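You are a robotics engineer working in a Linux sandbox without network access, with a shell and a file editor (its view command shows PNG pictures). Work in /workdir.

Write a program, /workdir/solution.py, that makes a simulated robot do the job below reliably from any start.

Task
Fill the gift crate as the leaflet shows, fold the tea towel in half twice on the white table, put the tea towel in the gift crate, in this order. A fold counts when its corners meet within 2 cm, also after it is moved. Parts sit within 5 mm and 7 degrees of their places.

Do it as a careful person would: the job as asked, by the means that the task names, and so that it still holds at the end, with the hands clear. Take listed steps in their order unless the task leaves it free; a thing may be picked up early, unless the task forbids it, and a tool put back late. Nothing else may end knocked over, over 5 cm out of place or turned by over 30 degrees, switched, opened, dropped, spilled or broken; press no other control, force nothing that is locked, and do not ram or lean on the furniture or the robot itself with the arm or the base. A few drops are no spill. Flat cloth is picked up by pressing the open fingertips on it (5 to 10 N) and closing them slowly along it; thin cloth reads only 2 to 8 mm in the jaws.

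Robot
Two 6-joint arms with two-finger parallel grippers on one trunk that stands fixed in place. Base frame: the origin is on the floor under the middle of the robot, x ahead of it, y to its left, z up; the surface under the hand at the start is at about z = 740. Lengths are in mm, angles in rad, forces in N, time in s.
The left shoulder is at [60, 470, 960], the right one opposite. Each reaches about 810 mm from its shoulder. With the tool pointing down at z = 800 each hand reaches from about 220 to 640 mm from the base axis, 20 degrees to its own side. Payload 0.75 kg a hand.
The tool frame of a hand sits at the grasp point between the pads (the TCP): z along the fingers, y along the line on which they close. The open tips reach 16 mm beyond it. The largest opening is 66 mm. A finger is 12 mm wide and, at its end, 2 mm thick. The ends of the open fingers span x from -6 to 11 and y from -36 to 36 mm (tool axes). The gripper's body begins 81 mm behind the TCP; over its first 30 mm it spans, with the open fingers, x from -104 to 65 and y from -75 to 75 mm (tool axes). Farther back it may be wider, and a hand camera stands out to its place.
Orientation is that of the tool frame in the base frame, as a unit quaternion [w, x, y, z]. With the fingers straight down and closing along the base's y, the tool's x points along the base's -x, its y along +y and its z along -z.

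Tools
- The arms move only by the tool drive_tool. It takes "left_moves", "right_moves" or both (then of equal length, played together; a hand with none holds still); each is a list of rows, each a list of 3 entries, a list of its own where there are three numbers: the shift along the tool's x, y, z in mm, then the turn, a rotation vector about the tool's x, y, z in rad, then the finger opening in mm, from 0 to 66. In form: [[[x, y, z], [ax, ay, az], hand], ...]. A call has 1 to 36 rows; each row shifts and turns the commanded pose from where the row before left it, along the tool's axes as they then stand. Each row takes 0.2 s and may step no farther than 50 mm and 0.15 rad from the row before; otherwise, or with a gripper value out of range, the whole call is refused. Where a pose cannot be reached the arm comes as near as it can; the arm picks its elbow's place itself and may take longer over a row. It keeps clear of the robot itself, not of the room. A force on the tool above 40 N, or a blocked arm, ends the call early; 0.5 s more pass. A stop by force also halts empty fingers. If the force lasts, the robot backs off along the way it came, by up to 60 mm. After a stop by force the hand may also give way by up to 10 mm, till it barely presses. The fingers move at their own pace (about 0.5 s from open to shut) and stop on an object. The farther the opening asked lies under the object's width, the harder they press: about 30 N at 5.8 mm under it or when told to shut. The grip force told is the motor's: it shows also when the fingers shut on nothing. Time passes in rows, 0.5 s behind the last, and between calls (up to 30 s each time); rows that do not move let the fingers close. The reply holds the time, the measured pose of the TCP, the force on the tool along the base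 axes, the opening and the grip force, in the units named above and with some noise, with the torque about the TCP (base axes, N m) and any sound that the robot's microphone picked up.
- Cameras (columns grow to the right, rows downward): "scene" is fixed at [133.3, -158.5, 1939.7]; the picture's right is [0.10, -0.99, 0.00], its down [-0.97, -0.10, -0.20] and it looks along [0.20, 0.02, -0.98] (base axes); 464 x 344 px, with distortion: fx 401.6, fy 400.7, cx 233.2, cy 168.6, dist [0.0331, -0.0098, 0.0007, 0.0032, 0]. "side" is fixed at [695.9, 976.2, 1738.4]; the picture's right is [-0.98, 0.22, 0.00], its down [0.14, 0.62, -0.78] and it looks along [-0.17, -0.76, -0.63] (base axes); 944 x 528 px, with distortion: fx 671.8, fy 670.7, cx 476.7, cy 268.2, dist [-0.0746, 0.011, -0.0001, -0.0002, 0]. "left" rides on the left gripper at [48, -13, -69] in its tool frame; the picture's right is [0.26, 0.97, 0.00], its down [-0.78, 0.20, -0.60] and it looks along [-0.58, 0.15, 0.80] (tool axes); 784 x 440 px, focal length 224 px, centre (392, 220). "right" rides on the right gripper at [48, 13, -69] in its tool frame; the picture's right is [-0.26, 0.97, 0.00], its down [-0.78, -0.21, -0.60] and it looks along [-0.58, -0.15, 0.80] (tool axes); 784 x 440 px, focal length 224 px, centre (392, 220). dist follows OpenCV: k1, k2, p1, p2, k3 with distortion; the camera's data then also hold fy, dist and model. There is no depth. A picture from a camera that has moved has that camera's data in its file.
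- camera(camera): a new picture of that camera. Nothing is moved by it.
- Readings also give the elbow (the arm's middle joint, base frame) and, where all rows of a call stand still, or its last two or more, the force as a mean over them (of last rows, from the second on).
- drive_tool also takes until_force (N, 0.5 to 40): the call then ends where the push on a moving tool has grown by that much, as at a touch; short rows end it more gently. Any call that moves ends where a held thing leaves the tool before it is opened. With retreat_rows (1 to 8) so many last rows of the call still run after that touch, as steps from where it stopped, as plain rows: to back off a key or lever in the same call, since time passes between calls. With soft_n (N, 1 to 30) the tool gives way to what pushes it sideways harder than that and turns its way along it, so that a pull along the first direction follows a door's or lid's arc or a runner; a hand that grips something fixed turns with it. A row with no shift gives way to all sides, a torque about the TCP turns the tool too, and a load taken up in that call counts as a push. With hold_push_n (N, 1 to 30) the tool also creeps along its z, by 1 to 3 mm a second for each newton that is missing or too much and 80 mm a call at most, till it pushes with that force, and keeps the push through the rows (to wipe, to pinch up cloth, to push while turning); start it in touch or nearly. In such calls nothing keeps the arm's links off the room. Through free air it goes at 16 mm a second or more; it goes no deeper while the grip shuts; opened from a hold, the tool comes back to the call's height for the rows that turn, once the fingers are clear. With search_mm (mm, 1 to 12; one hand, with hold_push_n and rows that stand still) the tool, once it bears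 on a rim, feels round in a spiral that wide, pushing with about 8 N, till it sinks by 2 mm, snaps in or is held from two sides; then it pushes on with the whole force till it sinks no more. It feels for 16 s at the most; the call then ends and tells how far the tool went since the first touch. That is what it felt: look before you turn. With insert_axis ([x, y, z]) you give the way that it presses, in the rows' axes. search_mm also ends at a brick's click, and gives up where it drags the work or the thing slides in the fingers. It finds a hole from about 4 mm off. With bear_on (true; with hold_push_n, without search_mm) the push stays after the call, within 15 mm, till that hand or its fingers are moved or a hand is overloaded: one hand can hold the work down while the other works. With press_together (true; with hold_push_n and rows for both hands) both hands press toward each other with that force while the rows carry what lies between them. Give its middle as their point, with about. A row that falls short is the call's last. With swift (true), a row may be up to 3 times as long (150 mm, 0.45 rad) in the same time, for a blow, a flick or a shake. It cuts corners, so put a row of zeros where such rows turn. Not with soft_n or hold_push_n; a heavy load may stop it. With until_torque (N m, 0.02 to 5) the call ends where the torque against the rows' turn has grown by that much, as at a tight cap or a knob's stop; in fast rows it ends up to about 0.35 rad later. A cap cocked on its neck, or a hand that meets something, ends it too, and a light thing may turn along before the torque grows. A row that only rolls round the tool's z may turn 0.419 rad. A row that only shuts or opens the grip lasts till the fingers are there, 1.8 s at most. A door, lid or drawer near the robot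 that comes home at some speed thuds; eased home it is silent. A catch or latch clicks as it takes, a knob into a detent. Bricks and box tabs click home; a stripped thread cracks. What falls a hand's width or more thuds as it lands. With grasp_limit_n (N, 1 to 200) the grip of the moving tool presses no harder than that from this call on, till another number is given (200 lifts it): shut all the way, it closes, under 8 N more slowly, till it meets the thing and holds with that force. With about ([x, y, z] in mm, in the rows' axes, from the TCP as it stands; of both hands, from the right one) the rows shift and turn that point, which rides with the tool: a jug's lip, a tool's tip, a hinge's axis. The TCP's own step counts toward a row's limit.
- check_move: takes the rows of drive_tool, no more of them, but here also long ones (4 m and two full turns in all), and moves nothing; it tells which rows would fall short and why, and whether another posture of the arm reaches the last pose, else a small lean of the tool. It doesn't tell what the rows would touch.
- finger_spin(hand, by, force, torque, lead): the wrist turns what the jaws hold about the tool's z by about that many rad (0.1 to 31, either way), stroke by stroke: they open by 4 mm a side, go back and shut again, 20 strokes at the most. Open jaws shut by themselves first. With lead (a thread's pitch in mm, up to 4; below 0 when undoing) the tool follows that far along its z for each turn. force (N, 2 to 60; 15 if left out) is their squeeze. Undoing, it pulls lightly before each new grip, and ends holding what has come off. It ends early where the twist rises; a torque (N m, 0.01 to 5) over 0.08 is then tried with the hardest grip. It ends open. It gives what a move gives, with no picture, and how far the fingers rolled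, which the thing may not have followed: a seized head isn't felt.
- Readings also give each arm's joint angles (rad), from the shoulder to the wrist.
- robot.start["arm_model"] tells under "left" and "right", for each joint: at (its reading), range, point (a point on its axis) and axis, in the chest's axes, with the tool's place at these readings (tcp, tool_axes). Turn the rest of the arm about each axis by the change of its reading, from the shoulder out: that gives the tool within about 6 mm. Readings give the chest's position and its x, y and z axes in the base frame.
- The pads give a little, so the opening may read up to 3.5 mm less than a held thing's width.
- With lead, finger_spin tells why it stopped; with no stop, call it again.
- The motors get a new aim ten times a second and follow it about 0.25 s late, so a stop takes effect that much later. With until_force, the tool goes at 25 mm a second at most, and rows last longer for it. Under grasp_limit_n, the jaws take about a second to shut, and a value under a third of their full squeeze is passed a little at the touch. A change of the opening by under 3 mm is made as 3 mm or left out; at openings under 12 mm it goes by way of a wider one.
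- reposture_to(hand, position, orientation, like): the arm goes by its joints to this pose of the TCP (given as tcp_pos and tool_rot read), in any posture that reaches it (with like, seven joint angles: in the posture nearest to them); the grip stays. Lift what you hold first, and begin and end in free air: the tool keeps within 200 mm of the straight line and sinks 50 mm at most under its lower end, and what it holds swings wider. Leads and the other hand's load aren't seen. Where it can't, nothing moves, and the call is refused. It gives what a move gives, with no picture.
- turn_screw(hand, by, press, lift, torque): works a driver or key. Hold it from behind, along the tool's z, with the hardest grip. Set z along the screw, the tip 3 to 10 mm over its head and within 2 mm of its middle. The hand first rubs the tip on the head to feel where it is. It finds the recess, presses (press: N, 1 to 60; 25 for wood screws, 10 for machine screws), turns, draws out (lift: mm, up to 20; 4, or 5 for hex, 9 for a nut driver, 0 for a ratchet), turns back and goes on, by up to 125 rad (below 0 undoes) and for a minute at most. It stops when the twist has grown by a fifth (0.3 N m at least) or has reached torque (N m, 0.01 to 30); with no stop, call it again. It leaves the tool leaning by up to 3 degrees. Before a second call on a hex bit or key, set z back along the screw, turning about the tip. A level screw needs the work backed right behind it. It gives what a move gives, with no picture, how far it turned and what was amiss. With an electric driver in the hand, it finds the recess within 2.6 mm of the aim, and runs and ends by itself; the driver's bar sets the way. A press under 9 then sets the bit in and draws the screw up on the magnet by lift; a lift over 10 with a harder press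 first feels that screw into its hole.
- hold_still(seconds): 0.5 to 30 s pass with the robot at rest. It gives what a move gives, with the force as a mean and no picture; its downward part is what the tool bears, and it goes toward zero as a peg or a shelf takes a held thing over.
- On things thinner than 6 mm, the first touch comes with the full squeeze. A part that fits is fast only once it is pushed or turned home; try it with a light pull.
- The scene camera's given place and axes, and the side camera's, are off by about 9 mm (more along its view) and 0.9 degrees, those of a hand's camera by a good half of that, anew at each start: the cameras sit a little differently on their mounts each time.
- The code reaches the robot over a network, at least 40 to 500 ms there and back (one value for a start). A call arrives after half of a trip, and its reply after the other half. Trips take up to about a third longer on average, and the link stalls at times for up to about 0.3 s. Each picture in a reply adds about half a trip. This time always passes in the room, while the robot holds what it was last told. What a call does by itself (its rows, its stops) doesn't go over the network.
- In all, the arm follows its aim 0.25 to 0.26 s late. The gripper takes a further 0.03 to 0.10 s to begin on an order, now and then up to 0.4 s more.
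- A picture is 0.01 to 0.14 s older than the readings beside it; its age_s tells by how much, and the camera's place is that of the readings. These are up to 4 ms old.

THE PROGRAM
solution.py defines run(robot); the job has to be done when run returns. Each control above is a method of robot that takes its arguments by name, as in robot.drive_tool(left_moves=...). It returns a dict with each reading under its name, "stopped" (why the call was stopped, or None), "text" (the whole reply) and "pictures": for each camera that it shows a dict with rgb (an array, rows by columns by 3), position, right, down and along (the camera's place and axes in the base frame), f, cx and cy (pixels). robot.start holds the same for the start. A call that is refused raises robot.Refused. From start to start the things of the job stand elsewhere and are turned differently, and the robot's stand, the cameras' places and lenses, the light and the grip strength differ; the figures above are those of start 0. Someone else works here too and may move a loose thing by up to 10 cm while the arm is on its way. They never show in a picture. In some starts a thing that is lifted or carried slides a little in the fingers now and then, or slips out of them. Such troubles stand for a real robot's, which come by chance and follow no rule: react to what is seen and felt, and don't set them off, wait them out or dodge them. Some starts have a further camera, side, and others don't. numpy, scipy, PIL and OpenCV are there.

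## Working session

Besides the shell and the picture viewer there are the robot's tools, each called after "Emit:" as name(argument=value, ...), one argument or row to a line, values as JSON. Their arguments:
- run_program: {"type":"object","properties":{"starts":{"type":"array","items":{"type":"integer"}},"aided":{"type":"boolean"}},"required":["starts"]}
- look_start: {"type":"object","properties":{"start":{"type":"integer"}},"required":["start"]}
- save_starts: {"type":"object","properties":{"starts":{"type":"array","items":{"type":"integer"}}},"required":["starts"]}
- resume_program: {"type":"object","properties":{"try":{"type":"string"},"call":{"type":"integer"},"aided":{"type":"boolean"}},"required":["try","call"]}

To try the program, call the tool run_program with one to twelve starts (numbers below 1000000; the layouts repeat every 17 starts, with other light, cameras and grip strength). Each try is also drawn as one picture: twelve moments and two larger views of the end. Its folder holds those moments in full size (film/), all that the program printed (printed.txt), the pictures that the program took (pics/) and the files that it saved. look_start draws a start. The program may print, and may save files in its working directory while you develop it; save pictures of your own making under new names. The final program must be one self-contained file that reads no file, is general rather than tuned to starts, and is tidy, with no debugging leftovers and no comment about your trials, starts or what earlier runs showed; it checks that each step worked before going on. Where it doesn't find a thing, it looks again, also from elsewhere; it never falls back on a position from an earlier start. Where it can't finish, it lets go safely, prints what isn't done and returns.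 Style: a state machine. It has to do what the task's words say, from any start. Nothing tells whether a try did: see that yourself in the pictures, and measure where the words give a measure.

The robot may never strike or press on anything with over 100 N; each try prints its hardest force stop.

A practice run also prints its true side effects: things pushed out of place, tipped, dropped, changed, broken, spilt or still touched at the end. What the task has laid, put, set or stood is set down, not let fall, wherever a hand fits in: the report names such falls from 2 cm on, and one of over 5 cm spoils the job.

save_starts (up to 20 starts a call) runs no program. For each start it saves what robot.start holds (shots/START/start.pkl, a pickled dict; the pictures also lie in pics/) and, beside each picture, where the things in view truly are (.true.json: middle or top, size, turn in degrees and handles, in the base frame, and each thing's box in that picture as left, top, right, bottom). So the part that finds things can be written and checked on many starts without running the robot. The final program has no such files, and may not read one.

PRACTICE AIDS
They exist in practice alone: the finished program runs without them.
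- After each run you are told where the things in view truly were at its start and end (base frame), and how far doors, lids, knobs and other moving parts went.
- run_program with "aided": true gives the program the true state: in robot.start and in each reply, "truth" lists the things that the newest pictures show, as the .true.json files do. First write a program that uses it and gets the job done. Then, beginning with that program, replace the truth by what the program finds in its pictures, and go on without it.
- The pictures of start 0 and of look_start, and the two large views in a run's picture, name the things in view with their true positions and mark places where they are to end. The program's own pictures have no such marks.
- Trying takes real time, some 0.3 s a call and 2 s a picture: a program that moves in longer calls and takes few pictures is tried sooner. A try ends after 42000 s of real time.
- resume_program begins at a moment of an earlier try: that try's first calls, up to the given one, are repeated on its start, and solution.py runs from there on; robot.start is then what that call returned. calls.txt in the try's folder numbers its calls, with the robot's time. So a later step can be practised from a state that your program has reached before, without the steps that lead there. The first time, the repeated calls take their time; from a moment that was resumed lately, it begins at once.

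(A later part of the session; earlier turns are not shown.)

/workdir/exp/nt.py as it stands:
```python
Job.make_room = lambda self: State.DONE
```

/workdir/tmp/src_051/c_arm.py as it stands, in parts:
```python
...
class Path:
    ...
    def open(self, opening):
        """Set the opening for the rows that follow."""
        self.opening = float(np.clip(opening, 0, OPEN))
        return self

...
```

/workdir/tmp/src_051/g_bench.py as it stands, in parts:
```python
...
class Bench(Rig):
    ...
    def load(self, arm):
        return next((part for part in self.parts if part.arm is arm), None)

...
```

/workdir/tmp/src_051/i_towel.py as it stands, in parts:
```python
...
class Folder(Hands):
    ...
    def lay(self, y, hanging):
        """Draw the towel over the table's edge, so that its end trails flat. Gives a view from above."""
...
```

```bash
cd /workdir && cat src/c_arm.py | sed -n 1,216p; sed -n 100,210p src/d_rig.py
```

```text
# --------------------------------------------------------------------------
# The arms: kinematics, shape, and the error between reading and true pose
# --------------------------------------------------------------------------

OPEN = 66.0
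TIP = vec(3, 0, 16)  # middle of the fingertips in the tool frame
FLANGE = np.array([[0.0, 0, 1], [0, 1, 0], [-1, 0, 0]])

# One finger in the tool frame, y counted from its pad: straight edges and convex parts.
FINGER_EDGES = [((-2.1, 0.33, 14.7), (-23.6, 6.3, -44.7)), ((7.0, 0.1, 17.95), (-0.2, 0.0, 17.7)),
                ((14.9, 14.75, -12.0), (8.9, 2.35, 17.2)), ((8.0, 2.2, -21.9), (11.3, 4.2, -39.6)),
                ((11.5, 5.9, -50.95), (2.0, 6.2, -50.75))]
FINGER_PARTS = [
    [(8, 0, 18), (-1, 0, 18), (9, 2, 17), (-1, 2, 17), (15, 15, -12), (-12, 15, -12),
     (19, 4, -37), (20, 24, -37), (-26, 7, -50), (-26, 25, -50)],
    [(x, y, z) for x, z in ((20, -36), (28, -44), (30, -50), (19, -80), (-26, -50), (-26, -80)) for y in (5, 27)]]
# The rest of the hand: rail, housing, camera and wrist.
PALM_PARTS = [box((-32, -75, -111), (24, 75, -81)),
              [(x, y, z) for x, z in ((-104, -97), (-114, -119), (-68, -138), (-32, -134), (-32, -108))
               for y in (-25, 25)],
              box((24, -22, -92), (65, 22, -68)), box((-38, -38, -220), (38, 38, -111))]
PALM = np.vstack(PALM_PARTS)

# Joint zeros, place and tilt of the arm's foot, and the camera's seat: how far each may be off.
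ARM_SPREAD = np.r_[vec(0.8, 0.7, 0.7, 2.5, 1.8, 2.5) * DEG, 7, 7, 7, vec(0.15, 0.15) * DEG,
                   3.5, 3.5, 3.5, vec(0.35, 0.35, 0.35) * DEG]
# How far each joint trails its command, and what a stretched arm adds to that.
FRICTION = vec(2.4, 4.0, 6.6, 3.0, 4.0, 1.8) / 1000
STRETCH_FRICTION = vec(0, 9.7, 0, 0, 0, 0) / 1000
STRETCH_SAG = vec(0, 17, 11, 0, 0, 0) / 1000


class Arm:
    def __init__(self, side, start):
        model = start["arm_model"][side]
        self.side = side
        self.outward = 1 if side == "left" else -1
        self.signs = vec(-self.outward, 1, 1, -self.outward, 1, -self.outward)
        points = np.array(model["point"])
        self.shoulder = points[1] + start["chest position"]
        self.upper, self.fore = norm(points[3] - points[1]), norm(points[5] - points[3])
        self.length = norm(model["tcp"] - points[5])
        self.limits = np.delete(np.array(model["range"]), 2, 0)
        at = np.delete(model["at"], 2) * self.signs
        elbow = points[3] - points[1]
        self.crook = math.atan2(elbow @ toward(at[0]), elbow[2]) - at[1]
        self.error = np.zeros(len(ARM_SPREAD))
        self.read(start)
        self.seat = inv(self.reading) @ camera_pose(start["pictures"][side])
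        self.opening = min(self.width, OPEN)
        self.rest()

    def rest(self):
        """Take it that the arm is told to stay where it is."""
        self.command, self.aim = self.reading, self.solve(self.reading)
        self.trim, self.play = np.zeros(6), np.zeros(6)

    def read(self, reply):
        w, x, y, z = reply[self.side + "_tool_rot"]
        self.reading = pose(reply[self.side + "_tcp_pos"], Rotation.from_quat([x, y, z, w]).as_matrix())
        self.joints = np.delete(reply[self.side + "_joint angles"], 2) * self.signs
        self.force = np.array(reply[self.side + "_force"])
        self.width, self.grasp = reply[self.side + "_width"], reply[self.side + "_grasp_force"]

    def links(self, q):
        """Elbow, wrist and tool pose for joint angles."""
        R = rot(q[0] * UP)
        elbow = self.shoulder + R @ rot((q[1] + self.crook) * EY)[:, 2] * self.upper
        R = R @ rot((q[1] + q[2] - math.pi / 2) * EY)
        wrist = elbow + R[:, 0] * self.fore
        R = R @ rot(q[3] * EX) @ rot(q[4] * EY)
        return elbow, wrist, pose(wrist + R[:, 0] * self.length, R @ rot(q[5] * EX) @ FLANGE)

    def solve(self, T):
        """Joint angles for a tool pose as it is read, or for the nearest one in reach."""
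        w = T[:3, 3] - T[:3, 2] * self.length - self.shoulder
        d, rise = min(max(norm(w), 100), self.upper + self.fore - 1), math.asin(w[2] / norm(w))
        lift = rise + math.acos((self.upper ** 2 + d * d - self.fore ** 2) / (2 * self.upper * d))
        pitch = math.acos((self.fore ** 2 + d * d - self.upper ** 2) / (2 * self.fore * d)) - rise
        M = (rot(heading(w) * UP) @ rot(pitch * EY)).T @ T[:3, :3] @ FLANGE.T
        return vec(heading(w), math.pi / 2 - lift - self.crook, pitch + lift + self.crook,
                   math.atan2(M[1, 0], -M[2, 0]), math.acos(min(1, M[0, 0])), math.atan2(M[0, 1], M[0, 2]))

    def foot(self, error):
        return pose(self.shoulder) @ twist(np.r_[error[6:11], 0]) @ pose(-self.shoulder)

    def deviation(self, q, error):
        """The motion that takes the pose read at these joint angles to the true one."""
        return self.foot(error) @ self.links(q + error[:6])[2] @ inv(self.links(q)[2])

    def joints_for(self, T):
        """The joint readings with which the tool is truly at T."""
        return self.solve(inv(self.foot(self.error)) @ T) - self.error[:6]

    def pose_at(self, q):
        return self.foot(self.error) @ self.links(q + self.error[:6])[2]

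    def strain(self, T):
        """How awkward it is to hold the tool at T; infinite where it is out of easy reach."""
        spare = self.upper + self.fore - norm(T[:3, 3] - T[:3, 2] * self.length - self.shoulder - self.error[6:9])
        if not 8 < spare < 470:
            return math.inf
        q = self.joints_for(T)
        if q[4] < 0.22 or (q < self.limits[:, 0] + 0.04).any() or (q > self.limits[:, 1] - 0.04).any():
            return math.inf
        return 3 * ramp(spare, 90, 8) ** 2 + 2 * ramp(q[4], 0.7, 0.22) ** 2 + (q[3] / 2) ** 2 + (q[5] / 3) ** 4

    def between(self, A, B, step, eased=False):
        """Poses after A up to B, about `step` mm apart, with the joints turning evenly and no hump on the way."""
        q0, q1 = self.joints_for(A), self.joints_for(B)

        def at(s):
            T = self.pose_at(q0 + (q1 - q0) * s)
            return shifted(T, (A[2, 3] + (B[2, 3] - A[2, 3]) * s - T[2, 3]) * UP)
        track = [at(s) for s in np.linspace(0, 1, 7)]
        effort = 6 * max(max(norm(g[:3]), 300 * norm(g[3:])) for g in map(gap, track, track[1:]))
        pace = np.ones(math.ceil(effort / step + 0.01))
        pace = np.r_[0.4, pace, 0.4] if eased else pace
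        return [at(s) for s in pace.cumsum() / pace.sum()]

    @property
    def pose(self):
        return self.deviation(self.joints, self.error) @ self.reading

    @property
    def goal(self):
        """The true pose that the arm was last sent to."""
        return self.pose_at(self.aim)

    @property
    def camera(self):
        return nudged(self.seat, self.error[11:])

    def parts(self):
        """Convex parts of the whole arm as it stands."""
        elbow, wrist, _ = self.links(self.joints)
        cube, T = box((-36,) * 3, (36,) * 3), self.pose
        return ([apply(T, part) for part in fingers(FINGER_PARTS, self.width) + PALM_PARTS]
                + [np.vstack([elbow + cube, end + cube]) for end in (wrist, self.shoulder)])


def fingers(shapes, width):
    """Shapes of one finger, placed for both fingers at an opening."""
    return [(np.array(shape) + EY * width / 2) * (1, side, 1) for side in (-1, 1) for shape in shapes]


@functools.lru_cache(None)
def hand(opening):
    return Solid(*fingers(FINGER_PARTS, opening), *PALM_PARTS)


class Path:
    """Rows for one arm, given as true poses. Each joint is led by as much as its friction holds it back."""

    def __init__(self, arm):
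        self.arm, self.rows = arm, []
        self.end, self.opening = arm.goal, arm.opening
        self.trim, self.play, self.wanted = arm.trim, arm.play, arm.aim + arm.trim

    def add(self, T):
        arm = self.arm
        aim = arm.joints_for(T)
        self.play = np.clip(self.play + (aim + self.trim - self.wanted) / 0.0008, -1, 1)
        self.end, self.wanted = T, aim + self.trim
        stretch = norm((T[:3, 3] - 100 * T[:3, 2] - arm.shoulder)[:2]) / 500
        lead = self.play * (FRICTION + stretch * STRETCH_FRICTION) - stretch * STRETCH_SAG
        self.rows.append((arm.links(self.wanted + lead)[2], self.opening, aim, self.trim, self.play))
        return self

    def correct(self, gain=1.0, height=True):
        """Make up for what the arm stands off its goal; with height false, only sideways."""
        arm = self.arm
        goal = arm.goal if height else pose(at_height(arm.goal[:3, 3], arm.pose[2, 3]), arm.goal[:3, :3])
        self.trim = np.clip(self.trim + gain * (arm.joints_for(goal) - arm.joints_for(arm.pose)), -0.05, 0.05)
        return self

    def open(self, opening):
        """Set the opening for the rows that follow."""
        self.opening = float(np.clip(opening, 0, OPEN))
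        return self

    def wait(self, rows):
        for _ in range(rows):
            self.add(self.end)
        return self

    def line(self, T, step=40.0, rows=None):
        """Straight to T, at most `step` mm a row. A correction fades on the way."""
        first, way = self.end, gap(self.end, T)
        rows = rows or math.ceil(max(norm(way[:3]) / step, norm(way[3:]) / min(0.13, step / 150), 1))
        for i in range(rows):
            self.trim = self.trim * (1 - 0.8 * ramp(norm(way[:3]), 70, 130)) ** (1 / rows)
            self.add(nudged(first, way * (i + 1) / rows))
        return self

    def glide(self, T, point, rows):
        """To T with a point of the tool going straight, and the joints turning about evenly."""
        q0, q1, begin, end = *map(self.arm.joints_for, (self.end, T)), apply(self.end, point), apply(T, point)
        for s in np.arange(1, rows + 1) / rows:
            turned = self.arm.pose_at(q0 + (q1 - q0) * s)
            self.trim = self.trim * (1 - 0.8 * ramp(norm(end - begin), 70, 130)) ** (1 / rows)
            self.add(shifted(turned, begin + (end - begin) * s - apply(turned, point)))
        return self

    def by(self, d, step=40.0):
        return self.line(shifted(self.end, d), step)

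    def swing(self, T, step=100.0):
        """To T with all joints turning evenly."""
        track, trim = self.arm.between(self.end, T, step, eased=True), self.trim
        for i, place in enumerate(track, 1):
            self.trim = trim * (1 - i / len(track))
            self.add(place)
        return self
        """The fingertips lie within some millimetres of where they are read."""
        q, tip = arm.joints, arm.reading[:3, 3]
        self.survey.add([arm], lambda error: (apply(arm.deviation(q, error), tip) - tip) / 5)

    def seat_camera(self, view, scale=0.3):
        """Learn from the fingers in a picture how the hand's camera sits."""
        arm = view.arm
        seat = arm.camera
        outline = np.concatenate([pieces(a, b, 5) for a, b in FINGER_EDGES])
        one, other = fingers([outline], arm.width)
        edges = np.concatenate([one, other[:, ::-1]])
        fit = EdgeFit(View(view.picture, seat), lambda x: apply(seat @ inv(nudged(seat, x)), edges),
                      LIGHTER, ARM_SPREAD[11:] * scale, contrast=0.1)
        if fit.share > 0.5:
            found = nudged(seat, fit.x)
            scaled = whitener(3 * fit.info, 10 * ARM_SPREAD[11:], np.diag(0.03 * ARM_SPREAD[11:]))
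            self.survey.add([arm], lambda error: scaled @ gap(found, nudged(arm.seat, error[11:])))

    def view(self, arm, picture, alone=False):
        view = View(picture, tints=self.tints[arm])
        told = view.T
        view.arm, view.picture = arm, picture
        if arm is None:
            view.owner, view.placed = self.scene, lambda error: nudged(told, error)
        else:
            q, reading = arm.joints, told @ inv(arm.seat)
            view.owner = arm
            view.placed = lambda error: arm.deviation(q, error) @ reading @ nudged(arm.seat, error[11:])
            arm.reading = reading
        view.T = view.placed(view.owner.error)
        for other in [arm] if alone else self.arms:
            view.hidden |= view.cover(other.parts()[:4 if other is arm else None], 1 if arm is None else 2)
        return view

    def look(self, arm=None, alone=False):
        """A new picture from an arm's camera, or from the scene camera; `alone` if the other arm hides nothing."""
        name = "scene" if arm is None else arm.side
        return self.view(arm, self.robot.camera(camera=name)["pictures"][name], alone)

    def sighted(self, view, mark, fit):
        """Tell the survey that a rigid fit in this view shows the landmark."""
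        blur = np.r_[(fit.pose[:3, 3] - view.eye) * 0.8 / fit.size, 0, 0, 0]
        scaled = whitener(fit.info, np.r_[50, 50, 50, 0.3, 0.3, 0.3], np.vstack([np.diag(SIGHTING_NOISE), blur]))
        quarters = round(heading((inv(mark.first) @ fit.pose)[:3, 0]) / (math.pi / 2))
        before, after = inv(fit.pivot) @ view.T, level((0, 0, 0), quarters * math.pi / 2) @ inv(fit.pose) @ fit.pivot
        placed = view.placed

        def residual(camera_error, mark_error):
            return scaled @ gap(np.eye(4), before @ inv(placed(camera_error)) @ mark.placed(mark_error) @ after)
        self.survey.add([view.owner, mark], residual)
        corrected = view.placed(view.owner.error)
        fit.pose, view.T = corrected @ inv(view.T) @ fit.pose, corrected

    def run(self, *paths, **options):
        """Play paths together. Returns None, or why they were stopped; the paths then keep the rows that are left."""
        paths = [path for path in paths if path.rows]
        total = max((len(path.rows) for path in paths), default=0)
        for first in range(0, total, 36):
            moves, swift, states = {}, False, {}
            for path in paths:
                rows = [path.rows[min(i, len(path.rows) - 1)] for i in range(first, min(first + 36, total))]
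                steps = [inv(before) @ row[0] for before, row in zip([path.arm.command] + [row[0] for row in rows], rows)]
                steps = [(step[:3, 3], rotvec(step[:3, :3])) for step in steps]
                swift |= any(norm(shift) > 49.9 or norm(turn) > 0.149 for shift, turn in steps)
                moves[path.arm.side + "_moves"] = [[np.round(shift, 4).tolist(), np.round(turn, 6).tolist(), row[1]]
                                                   for (shift, turn), row in zip(steps, rows)]
                states[path.arm] = rows[-1]
            reply = self.robot.drive_tool(**moves, **options, **({"swift": True} if swift else {}))
            for arm, state in states.items():
                arm.command, arm.opening, arm.aim, arm.trim, arm.play = state
            for arm in self.arms:
                arm.read(reply)
            if reply["stopped"]:
                dbg('STOP', reply["stopped"])  # DEV
                row = re.search(r"row (\d+)", reply["stopped"])
                for path in paths:
                    path.arm.rest()
                    path.rows = path.rows[first + (int(row[1]) - 1 if row else 36):] or path.rows[-1:]
                return reply["stopped"]
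            if "out of reach" in reply["text"]:
                dbg('STOP', re.search(".*out of reach.*", reply["text"])[0])  # DEV
                for path in paths:
                    path.arm.rest()
                    with contextlib.suppress(self.robot.Refused):
                        self.align(path.arm)
                if any(norm(gap(path.end, path.arm.pose)[:3]) > 20 for path in paths):
                    return "it is out of reach"
        return None

    def align(self, arm):
        """Send the arm to where it is by an absolute pose, so that its commanded pose is known."""
        x, y, z, w = Rotation.from_matrix(arm.reading[:3, :3]).as_quat()
        like = np.insert(arm.joints * arm.signs, 2, 0)
        reply = self.robot.reposture_to(hand=arm.side, position=arm.reading[:3, 3].tolist(),
                                        orientation=[w, x, y, z], like=like.tolist())
        arm.rest()
        arm.read(reply)

    def settle(self, *arms, within=1.5, tries=2):
        """Make up for sag and friction until the arms stand at their goals."""
        for _ in range(tries):
            dbg('   off', *[g6(gap(arm.goal, arm.pose)) for arm in arms])  # DEV
            astray = [arm for arm in arms if norm(gap(arm.pose, arm.goal) * (1, 1, 0.5, 50, 50, 100)) > within]
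            if not astray:
                return
            self.move(*(Path(arm).correct().wait(1) for arm in astray))

    def move(self, *paths, **options):
        stopped = self.run(*paths, **options)
        if stopped:
            raise Trouble(stopped)
```

```bash
cd /workdir && cat tmp/fake.py; cat tmp/fs.sh; cat build.sh; python - <<'E'
import pickle,numpy as np
L=pickle.load(open('tmp/lay.pkl','rb'))
print(type(L)); 
for k,v in (L.items() if isinstance(L,dict) else enumerate(L)):
    print(k, {n[:7]:(np.round(T[:2,3]).astype(int).tolist()) for n,T in v.items() if hasattr(T,'shape') and T.shape==(4,4)})
E
```

```text
"dry run of the whole job against a kinematic stand-in (no pictures): tests planning and code paths"
exec(open('exp/v2.py').read()); exec(open('exp/dev.py').read())
import time,traceback,sys,os
LAY=pickle.load(open('tmp/lay.pkl','rb'));LF=pickle.load(open('tmp/leaf.pkl','rb'))
LF[1]=dict(centre=(779,146,873),yaw=-90);LF[10]=dict(centre=(737,65,873),yaw=-87)
V='-v' in sys.argv
def dbg(*a):
    if a[0]=='TROUBLE': print('   ',[(x.name,x.lineno) for x in traceback.extract_tb(a[2].__traceback__)][1:4])
    if V or a[0] in (os.environ.get('SHOW','').split(',')) or a[0] in ('TROUBLE','trail','site','set aside','slide','block to','unreachable','HIT','  scoop'): print('  ',*a)
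def checkpoint(j): dbg('==',j.state.name)
gaps=seat_err=stack=lambda *a:0
class F: pass
class RB:
    Refused=type("R",(Exception,),{})
    truth={}
    def camera(s,camera): pass
import os
if os.environ.get('EXP'): exec(open(os.environ['EXP']).read())
def go(s):
    global LOG,own
    LOG=r=RB();r.start,th=load(0);job=Job(r);b=job.bench;l=LAY[s];th=load(s)[1];r.truth={'tea towel':0};r.rows=0
    def run(*paths,**o):
        n=max((len(p.rows) for p in paths),default=0);r.rows+=n+4;worst=99
        for i in range(n):
            for p in paths:
                if not p.rows: continue
                a=p.arm;old=a.command;a.command,a.opening,a.aim,a.trim,a.play=p.rows[min(i,len(p.rows)-1)];a.joints=a.aim;a.reading=a.links(a.aim)[2]
                g=gap(old,a.command);assert norm(g[:3])<150 and norm(g[3:])<.45,g
                a.width=max(a.opening,r.w.get(a,8 if job.state.name in('MAKE_ROOM','RETURN_CRATE') else 2))
                c=clearance(hand(round(a.width)),a.pose,b.things(job.packer.part)+[(hand(round(b.other(a).width)),b.other(a).pose),(ROOM,pose(-12*UP))],5)
                worst=min(worst,c)
                if c<0 and V: print('     hit',a.side,i,n,round(c),a.pose[:3,3].round(),[k for k,o in enumerate(b.things(job.packer.part)+[(hand(round(b.other(a).width)),b.other(a).pose)]) if clearance(hand(round(a.width)),a.pose,[o],5)<0])
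        if worst<-3.5: dbg('HIT',job.state.name,round(worst),job.packer.part and job.packer.part.name)
    r.w={};b.run=run
    def look(arm=None,alone=False):
        v=F();v.arm=arm;v.hidden=0;v.cover=lambda *a:0;return v
    b.look=look;b.check_load=b.look_at_crate=b.follow_crate=lambda *a:None
    ci=job.packer.close_in
    def close_in(arm,part,grip,*a): r.w[arm]=grip.width;return ci(arm,part,grip,*a)
    job.packer.close_in=close_in;job.packer.sight=lambda arm,part,belief,m:belief
    pd=job.packer.put_down
    def put_down(*a): pd(*a);r.w={}
    job.packer.put_down=put_down
    def cp(*a): r.w={};return True
    job.packer.seated=cp
    b.marks[CRATE]=b.survey.landmark(l['C']);t=LF[s];b.fixtures={HOLDER:l['H'],LEAFLET:level(at_height(t['centre'],740),(t['yaw']+90)*DEG)@pose((-96,0,0)),BLOCK:l['B']}
    t=th['white table_top']['top'];b.edges=(t[0]-310,t[1]+445);c=np.array(th['tea towel']['corners']);c[:,2]=740;b.heap=[(Solid(np.vstack([c,(c+c.mean(0))/2+55*UP])),pose())]
    for p in b.parts: p.pose=l['B']@IN_BLOCK if p.name=='divider' else l['H']@IN_HOLDER[p.name] if p.name in IN_HOLDER else l[p.name]
    f=job.folder
    def patch(v):
        n=job.state.name;S=f.site
        if n=='LIFT_TOWEL': return np.vstack([c,c*.9+.1*c.mean(0)])
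        if n=='TAKE_EDGE': return np.array([S+(5,35,0),S+(5,140,0)])
        if n=='SECOND_FOLD' and f.yaws: X=tips(b.left)[0]+210;return np.array([(X,S[1],740),(X,S[1]+100,740)])
        if n=='SPREAD': return np.array([S+(5,0,0),S+(5,100,0)])
        if n=='STOW': return np.array([k.tip+75*EX for k in f.corners])
        return np.array([k.tip+d*EX for k in f.corners for d in (0,210 if n=='FIRST_FOLD' else 150)])
    f.patch=patch;b.towel_points=lambda v,area=None,*a,**k:np.zeros((1,3)) if area is None else np.tile(np.r_[np.mean(area,0),745],(400,1))
    def own(): return np.zeros((1,3))
    f.corner_in=lambda v,e,r=0:(e,True)
    f.lowest_in=lambda a,g:((a.pose@a.seat)[:3,3],tips(b.other(a))+(30,-20,-(380+10*(s%8))))
    job.state=State.NEXT_PART
    if '-t' in sys.argv:
        for p in b.parts: p.packed=True
    if '-l' in sys.argv:
        rng=np.random.default_rng(s);np0=job.packer.next_part;job.make_room=lambda:State.DONE
        def nxt():
            st=np0();p=job.packer.part
            while p is not None:
                T=level((rng.uniform(290,620),rng.uniform(-450,-0) if 'jar' in p.name else rng.uniform(-300,330),740),rng.uniform(0,6.28))@p.model.lying
                if at_floor(b.free_space(b.things(p)+b.heap),apply(T,p.model.points)).min()>3: p.pose=T;print('  >',p.name,apply(T,p.model.high*UP/2)[:2].round(),round(heading(T[:3,2])/DEG),round(time.time()-t0));break
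            return st
        job.packer.next_part=nxt
        def resc(): p=job.packer.part;p.arm=None;p.packed=True;r.w={};job.mishaps.clear();[setattr(a,'width',66) for a in b.arms];return State.NEXT_PART
        job.packer.rescue_part=resc
    b.park();t0=time.time()
    try: job.run()
    except Exception: print(traceback.format_exc(limit=-3))
    print(s,job.state.name,'sim',r.rows//5,'cpu',round(time.time()-t0),flush=True)
for s in [int(a) for a in sys.argv[1:] if a[0]!='-'] or range(17): go(s)
(SHOW='pick,hand over' EXP=exp/nt.py python3 tmp/fake.py $1 0 1 2 3 4 5 6 7 8 > tmp/o1.txt 2>&1 &  SHOW='pick,hand over' EXP=exp/nt.py python3 tmp/fake.py $1 9 10 11 12 13 14 15 16 > tmp/o2.txt 2>&1; wait); cat tmp/o1.txt tmp/o2.txt | grep -v "The crate is\|pick .* jar right\|pick divider\|w6 \|\[('" | sed 's/hand over/HO/; s/pick //' | awk '{ if ($1=="HO") printf "[HO %s] ", substr($0, index($0,"]/")+2, 10); else if ($2=="DONE" || $0 ~ /cpu/) print $0; else {gsub(/ +/," "); printf "%s ", substr($0,1,44)} }' | cut -c1-230
#!/bin/bash
# build.sh -> final solution (drops lines marked "# DEV"); build.sh exp/a.py ... -> dev build with logger
cd /workdir
if [ $# -eq 0 ]; then cat src/*.py | grep -v '# DEV$' > solution.py; else cat src/*.py exp/dev.py "$@" exp/logger.py > solution.py; fi
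python3 -c "import solution"
<class 'dict'>
0 {'C': [435, -477], 'H': [527, 138], 'B': [405, 265], 'red jar': [480, -222], 'purple ': [489, -75], 'yellow ': [676, -356], 'green j': [568, -186]}
1 {'C': [430, -234], 'H': [592, 327], 'B': [413, 341], 'red jar': [650, -194], 'purple ': [554, 75], 'yellow ': [668, -302], 'green j': [508, -42]}
2 {'C': [435, -332], 'H': [601, 223], 'B': [410, 299], 'red jar': [612, -161], 'purple ': [381, -137], 'yellow ': [727, -328], 'green j': [628, -305]}
3 {'C': [482, -356], 'H': [709, 413], 'B': [405, 380], 'red jar': [506, -117], 'purple ': [358, -37], 'yellow ': [689, -253], 'green j': [554, 69]}
4 {'C': [423, -270], 'H': [591, 346], 'B': [379, 354], 'red jar': [657, -268], 'purple ': [476, 32], 'yellow ': [675, -358], 'green j': [425, -54]}
5 {'C': [410, -189], 'H': [590, 254], 'B': [413, 340], 'red jar': [644, -204], 'purple ': [721, -287], 'yellow ': [610, -401], 'green j': [584, 21]}
6 {'C': [618, -385], 'H': [644, 424], 'B': [406, 348], 'red jar': [390, -142], 'purple ': [606, 75], 'yellow ': [626, -142], 'green j': [513, -124]}
7 {'C': [444, -220], 'H': [626, 325], 'B': [461, 216], 'red jar': [719, -279], 'purple ': [432, -439], 'yellow ': [667, -420], 'green j': [631, -338]}
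8 {'C': [439, -323], 'H': [609, 355], 'B': [429, 268], 'red jar': [585, -68], 'purple ': [735, -274], 'yellow ': [658, -400], 'green j': [446, -74]}
9 {'C': [429, -357], 'H': [578, 374], 'B': [433, 318], 'red jar': [498, -66], 'purple ': [475, 9], 'yellow ': [684, -236], 'green j': [348, -92]}
10 {'C': [416, -375], 'H': [607, 374], 'B': [442, 295], 'red jar': [467, -155], 'purple ': [671, -229], 'yellow ': [675, -331], 'green j': [493, -22]}
11 {'C': [416, -197], 'H': [628, 282], 'B': [433, 356], 'red jar': [614, -245], 'purple ': [710, -309], 'yellow ': [606, -352], 'green j': [626, 107]}
12 {'C': [420, -261], 'H': [538, 286], 'B': [370, 301], 'red jar': [669, -303], 'purple ': [493, -14], 'yellow ': [608, -375], 'green j': [667, -202]}
13 {'C': [393, -295], 'H': [592, 292], 'B': [424, 367], 'red jar': [538, -62], 'purple ': [479, 17], 'yellow ': [713, -369], 'green j': [739, -213]}
14 {'C': [438, -345], 'H': [628, 234], 'B': [473, 301], 'red jar': [656, -224], 'purple ': [421, -142], 'yellow ': [650, -388], 'green j': [541, -85]}
15 {'C': [460, -175], 'H': [632, 363], 'B': [419, 278], 'red jar': [474, -396], 'purple ': [582, 73], 'yellow ': [675, -240], 'green j': [740, -330]}
16 {'C': [399, -280], 'H': [588, 276], 'B': [413, 239], 'red jar': [678, -324], 'purple ': [488, -91], 'yellow ': [634, -453], 'green j': [558, 30]}
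```

```bash
cd /workdir && cat e.sh ed.py && sed -n 1,95p src/e_models.py && cat src/a_geom.py | sed -n 1,120p
```

```text
#!/bin/bash
cd /workdir; (echo "from ed import *"; cat) > tmp/e.py; PYTHONPATH=.:$PYTHONPATH python3 tmp/e.py
def sub(f,a,b):
    f='/workdir/src/'+f+'.py' if '.' not in f else f
    s=open(f).read(); assert a in s,(f,a); open(f,'w').write(s.replace(a,b))
def cut(f,a,b,new):
    "replace from a up to (not including) b; b=None: to the end"
    f='/workdir/src/'+f+'.py' if '.' not in f else f
    s=open(f).read(); i=s.index(a); j=s.index(b,i+1) if b else len(s); open(f,'w').write(s[:i]+new+s[j:])


# --------------------------------------------------------------------------
# The rigid things of the job: their shapes, and finding them in a picture
# --------------------------------------------------------------------------

DRIFT = np.r_[0.7, 0.7, 0.7, vec(0.2, 0.2, 0.2) * DEG]  # how far two views of a still thing may disagree


class Belief:
    """A pose, with the spread of its error in the frame `pivot`."""

    def __init__(self, T, shift, turn, pivot=None):
        self.pose, self.pivot = T, pose(T[:3, 3]) if pivot is None else pivot
        self.root = np.diag(np.r_[np.ones(3) * shift, np.ones(3) * turn])


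class Model(Solid):
    """A thing that is known by its outline. Its frame lies in the middle of its foot.

    `tones` tells for each part how it stands out from what is behind it (None: only when it lies).
    """

    def __init__(self, colour, parts, tones, members=None):
        super().__init__(*parts)
        self.colour, self.tones, self.members = colour, tones, members or [self]
        self.shown = [i for i, tone in enumerate(tones) if tone is not None]
        self.middle = self.high * UP / 2
        # On its side, with its top to the right, in a level frame under its middle.
        self.lying = pose(self.high[1] * UP, rot(math.pi / 2 * EX)) @ pose(-self.high[2] / 2 * UP)

    def alike(self, A, B):
        """Whether two poses put the thing in about the same place, with its top the same way."""
        return norm(apply(A, self.middle) - apply(B, self.middle)) < 20 and A[:3, 2] @ B[:3, 2] > 0.9

    def outline(self, view, T):
        """Edges that should show with the thing at T, and their tones."""
        edges, tones, shown = [], [], self.shown if T[2, 2] > 0.7 else range(len(self.parts))
        length = max(3.5, 7 * norm(T[:3, 3] - view.eye) / view.focal[0])
        for i in shown:
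            rim = np.concatenate([pieces(a, b, length) for a, b in self.silhouette(i, apply(inv(T), view.eye))])
            rest = view.cover([apply(T, self.parts[j]) for j in shown if j != i])
            edges.append(rim[sample(rest, view.project(apply(T, rim.mean(1)))) == 0])
            tones += [self.tones[i] if i in self.shown else ANY] * len(edges[-1])
        return np.concatenate(edges), np.reshape(tones, (-1, 3))

    def fit(self, view, guess, shift, turn, pivot=None):
        return self.refit(view, Belief(guess, shift, turn, pivot))

    def refit(self, view, belief, crate=None):
        """Fit the pose in all six ways. The result can serve as the belief for a further view.

        At the `crate`, its walls hide some edges, and what lies behind the others may be light or dark.
        """
        edges, tones = self.outline(view, belief.pose)
        if crate is not None:
            seen = ~behind_boxes(apply(inv(crate), view.eye), apply(inv(crate) @ belief.pose, edges.mean(1)), CRATE.boxes)
            edges, tones = edges[seen], tones[seen] if self.colour in LID_TONES else ANY
        pivot, root = belief.pivot, belief.root
        inside = inv(pivot) @ belief.pose
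        fit = EdgeFit(view, lambda u: apply(pivot @ twist(root @ u) @ inside, edges), tones, np.ones(6))
        fit.root = np.linalg.cholesky(root @ np.linalg.inv(np.eye(6) + fit.info / 6) @ root.T + np.diag(DRIFT ** 2))
        fit.x, fit.info = root @ fit.x, np.linalg.inv(root).T @ fit.info @ np.linalg.inv(root)
        fit.pose, fit.pivot, fit.size = pivot @ twist(fit.x) @ inside, pivot, (self.high - self.low).max()
        fit.model = self
        fit.merit = fit.score * min(1, 0.3 + self.filled(view, fit.pose)) if fit.share else 0.0
        return fit

    def filled(self, view, T):
        """How much of the thing's place in the picture has its colour."""
        if self.colour is None:
            return 1.0
        plain = [apply(T, part) for part, tone in zip(self.parts, self.tones) if tone is None and T[2, 2] < 0.7]
        inside = view.cover([apply(T, self.parts[i]) for i in self.shown]) > view.hidden | view.cover(plain)
        return float(view.likeness(self.colour, inside).sum() / (inside.sum() + 3))


def sweep(view, image, probes, low, high, yaws, count, cell=4.0):
    """Level poses in an area at which the image is higher at each probe's first point than at its second."""
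    border = math.ceil(np.hypot(probes[..., 0], probes[..., 1]).max() / cell) + 1
    layers = {z: view.read(image, floor_plan(vec(*low) - border * cell, vec(*high) + border * cell, cell, TABLE + z))
              for z in np.unique(probes[..., 2])}

    def around(point):
        i, j = np.round(point[:2] / cell).astype(int)
        return layers[point[2]][border + i:i - border, border + j:j - border]
    scores = np.array([sum(np.fmax(np.minimum(around(a) - around(b), 1), 0)
                           for a, b in np.dstack([apply(level((0, 0, 0), yaw), probes)[..., :2], probes[..., 2]]))
                       for yaw in yaws])
    peaks = np.argwhere((scores == ndimage.maximum_filter(scores, 9)) & (scores > 0.2 * len(probes)))
    found = []
    for k, i, j in peaks[np.argsort(-scores[tuple(peaks.T)])][:300]:
        T = level((low[0] + i * cell, low[1] + j * cell, TABLE), yaws[k])
        if len(found) < count and all(norm(gap(T, other) * (1, 1, 1, 60, 60, 60)) > 20 for other in found):
            found.append(T)
import collections
import contextlib
import copy
import enum
import functools
import itertools
import math
import re

import cv2
import numpy as np
from scipy import ndimage
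from scipy.interpolate import CubicHermiteSpline
from scipy.optimize import least_squares
from scipy.spatial import ConvexHull
from scipy.spatial.transform import Rotation

cv2.setNumThreads(1)

# --------------------------------------------------------------------------
# Geometry. Poses are 4x4 matrices, lengths mm, angles rad.
# --------------------------------------------------------------------------

DEG = math.pi / 180
EX, EY, UP = np.eye(3)
TOOL_DOWN = np.diag([-1.0, 1.0, -1.0])


def vec(*v):
    return np.array(v, float)


def norm(v):
    return float(np.linalg.norm(v))


def unit(v):
    v = np.asarray(v, float)
    return v / (np.linalg.norm(v, axis=-1, keepdims=True) + 1e-12)


def wrap(angle, period=2 * math.pi):
    return (angle + period / 2) % period - period / 2


def ramp(x, zero, one):
    return np.clip((x - zero) / (one - zero), 0, 1)


def heading(v):
    return math.atan2(v[1], v[0])


def toward(angle):
    return vec(math.cos(angle), math.sin(angle), 0)


def at_height(p, z):
    return vec(p[0], p[1], z)


def rot(v):
    return cv2.Rodrigues(np.asarray(v, float))[0]


def rotvec(R):
    return Rotation.from_matrix(R).as_rotvec()


def pose(p=(0, 0, 0), R=np.eye(3)):
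    T = np.eye(4)
    T[:3, :3], T[:3, 3] = R, p
    return T


def level(p, yaw=0.0):
    return pose(p, rot(yaw * UP))


def twist(x):
    return pose(x[:3], rot(x[3:6]))


def inv(T):
    return pose(-T[:3, :3].T @ T[:3, 3], T[:3, :3].T)


def apply(T, points):
    return np.asarray(points, float) @ T[:3, :3].T + T[:3, 3]


def shifted(T, d):
    return pose(T[:3, 3] + d, T[:3, :3])


def nudged(T, x):
    """T shifted by x[:3] and turned about its own origin by x[3:], both in base axes."""
    return pose(T[:3, 3] + x[:3], rot(x[3:6]) @ T[:3, :3])


def gap(A, B):
    """The nudge that takes A to B."""
    return np.r_[B[:3, 3] - A[:3, 3], rotvec(B[:3, :3] @ A[:3, :3].T)]


def downward(yaw, lean=0.0, lean_to=None):
    """Tool axes: fingers down, camera looking toward yaw, tips leaning toward lean_to."""
    lean_to = yaw if lean_to is None else lean_to
    return rot(-lean * toward(lean_to + math.pi / 2)) @ rot(yaw * UP) @ TOOL_DOWN


def tool_yaw(T):
    """The yaw that `downward` takes to give these axes."""
    R = T[:3, :3] @ TOOL_DOWN
    return math.atan2(R[1, 0] - R[0, 1], R[0, 0] + R[1, 1])


def box(lo, hi):
    return np.array(list(itertools.product(*zip(lo, hi))), float)
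```

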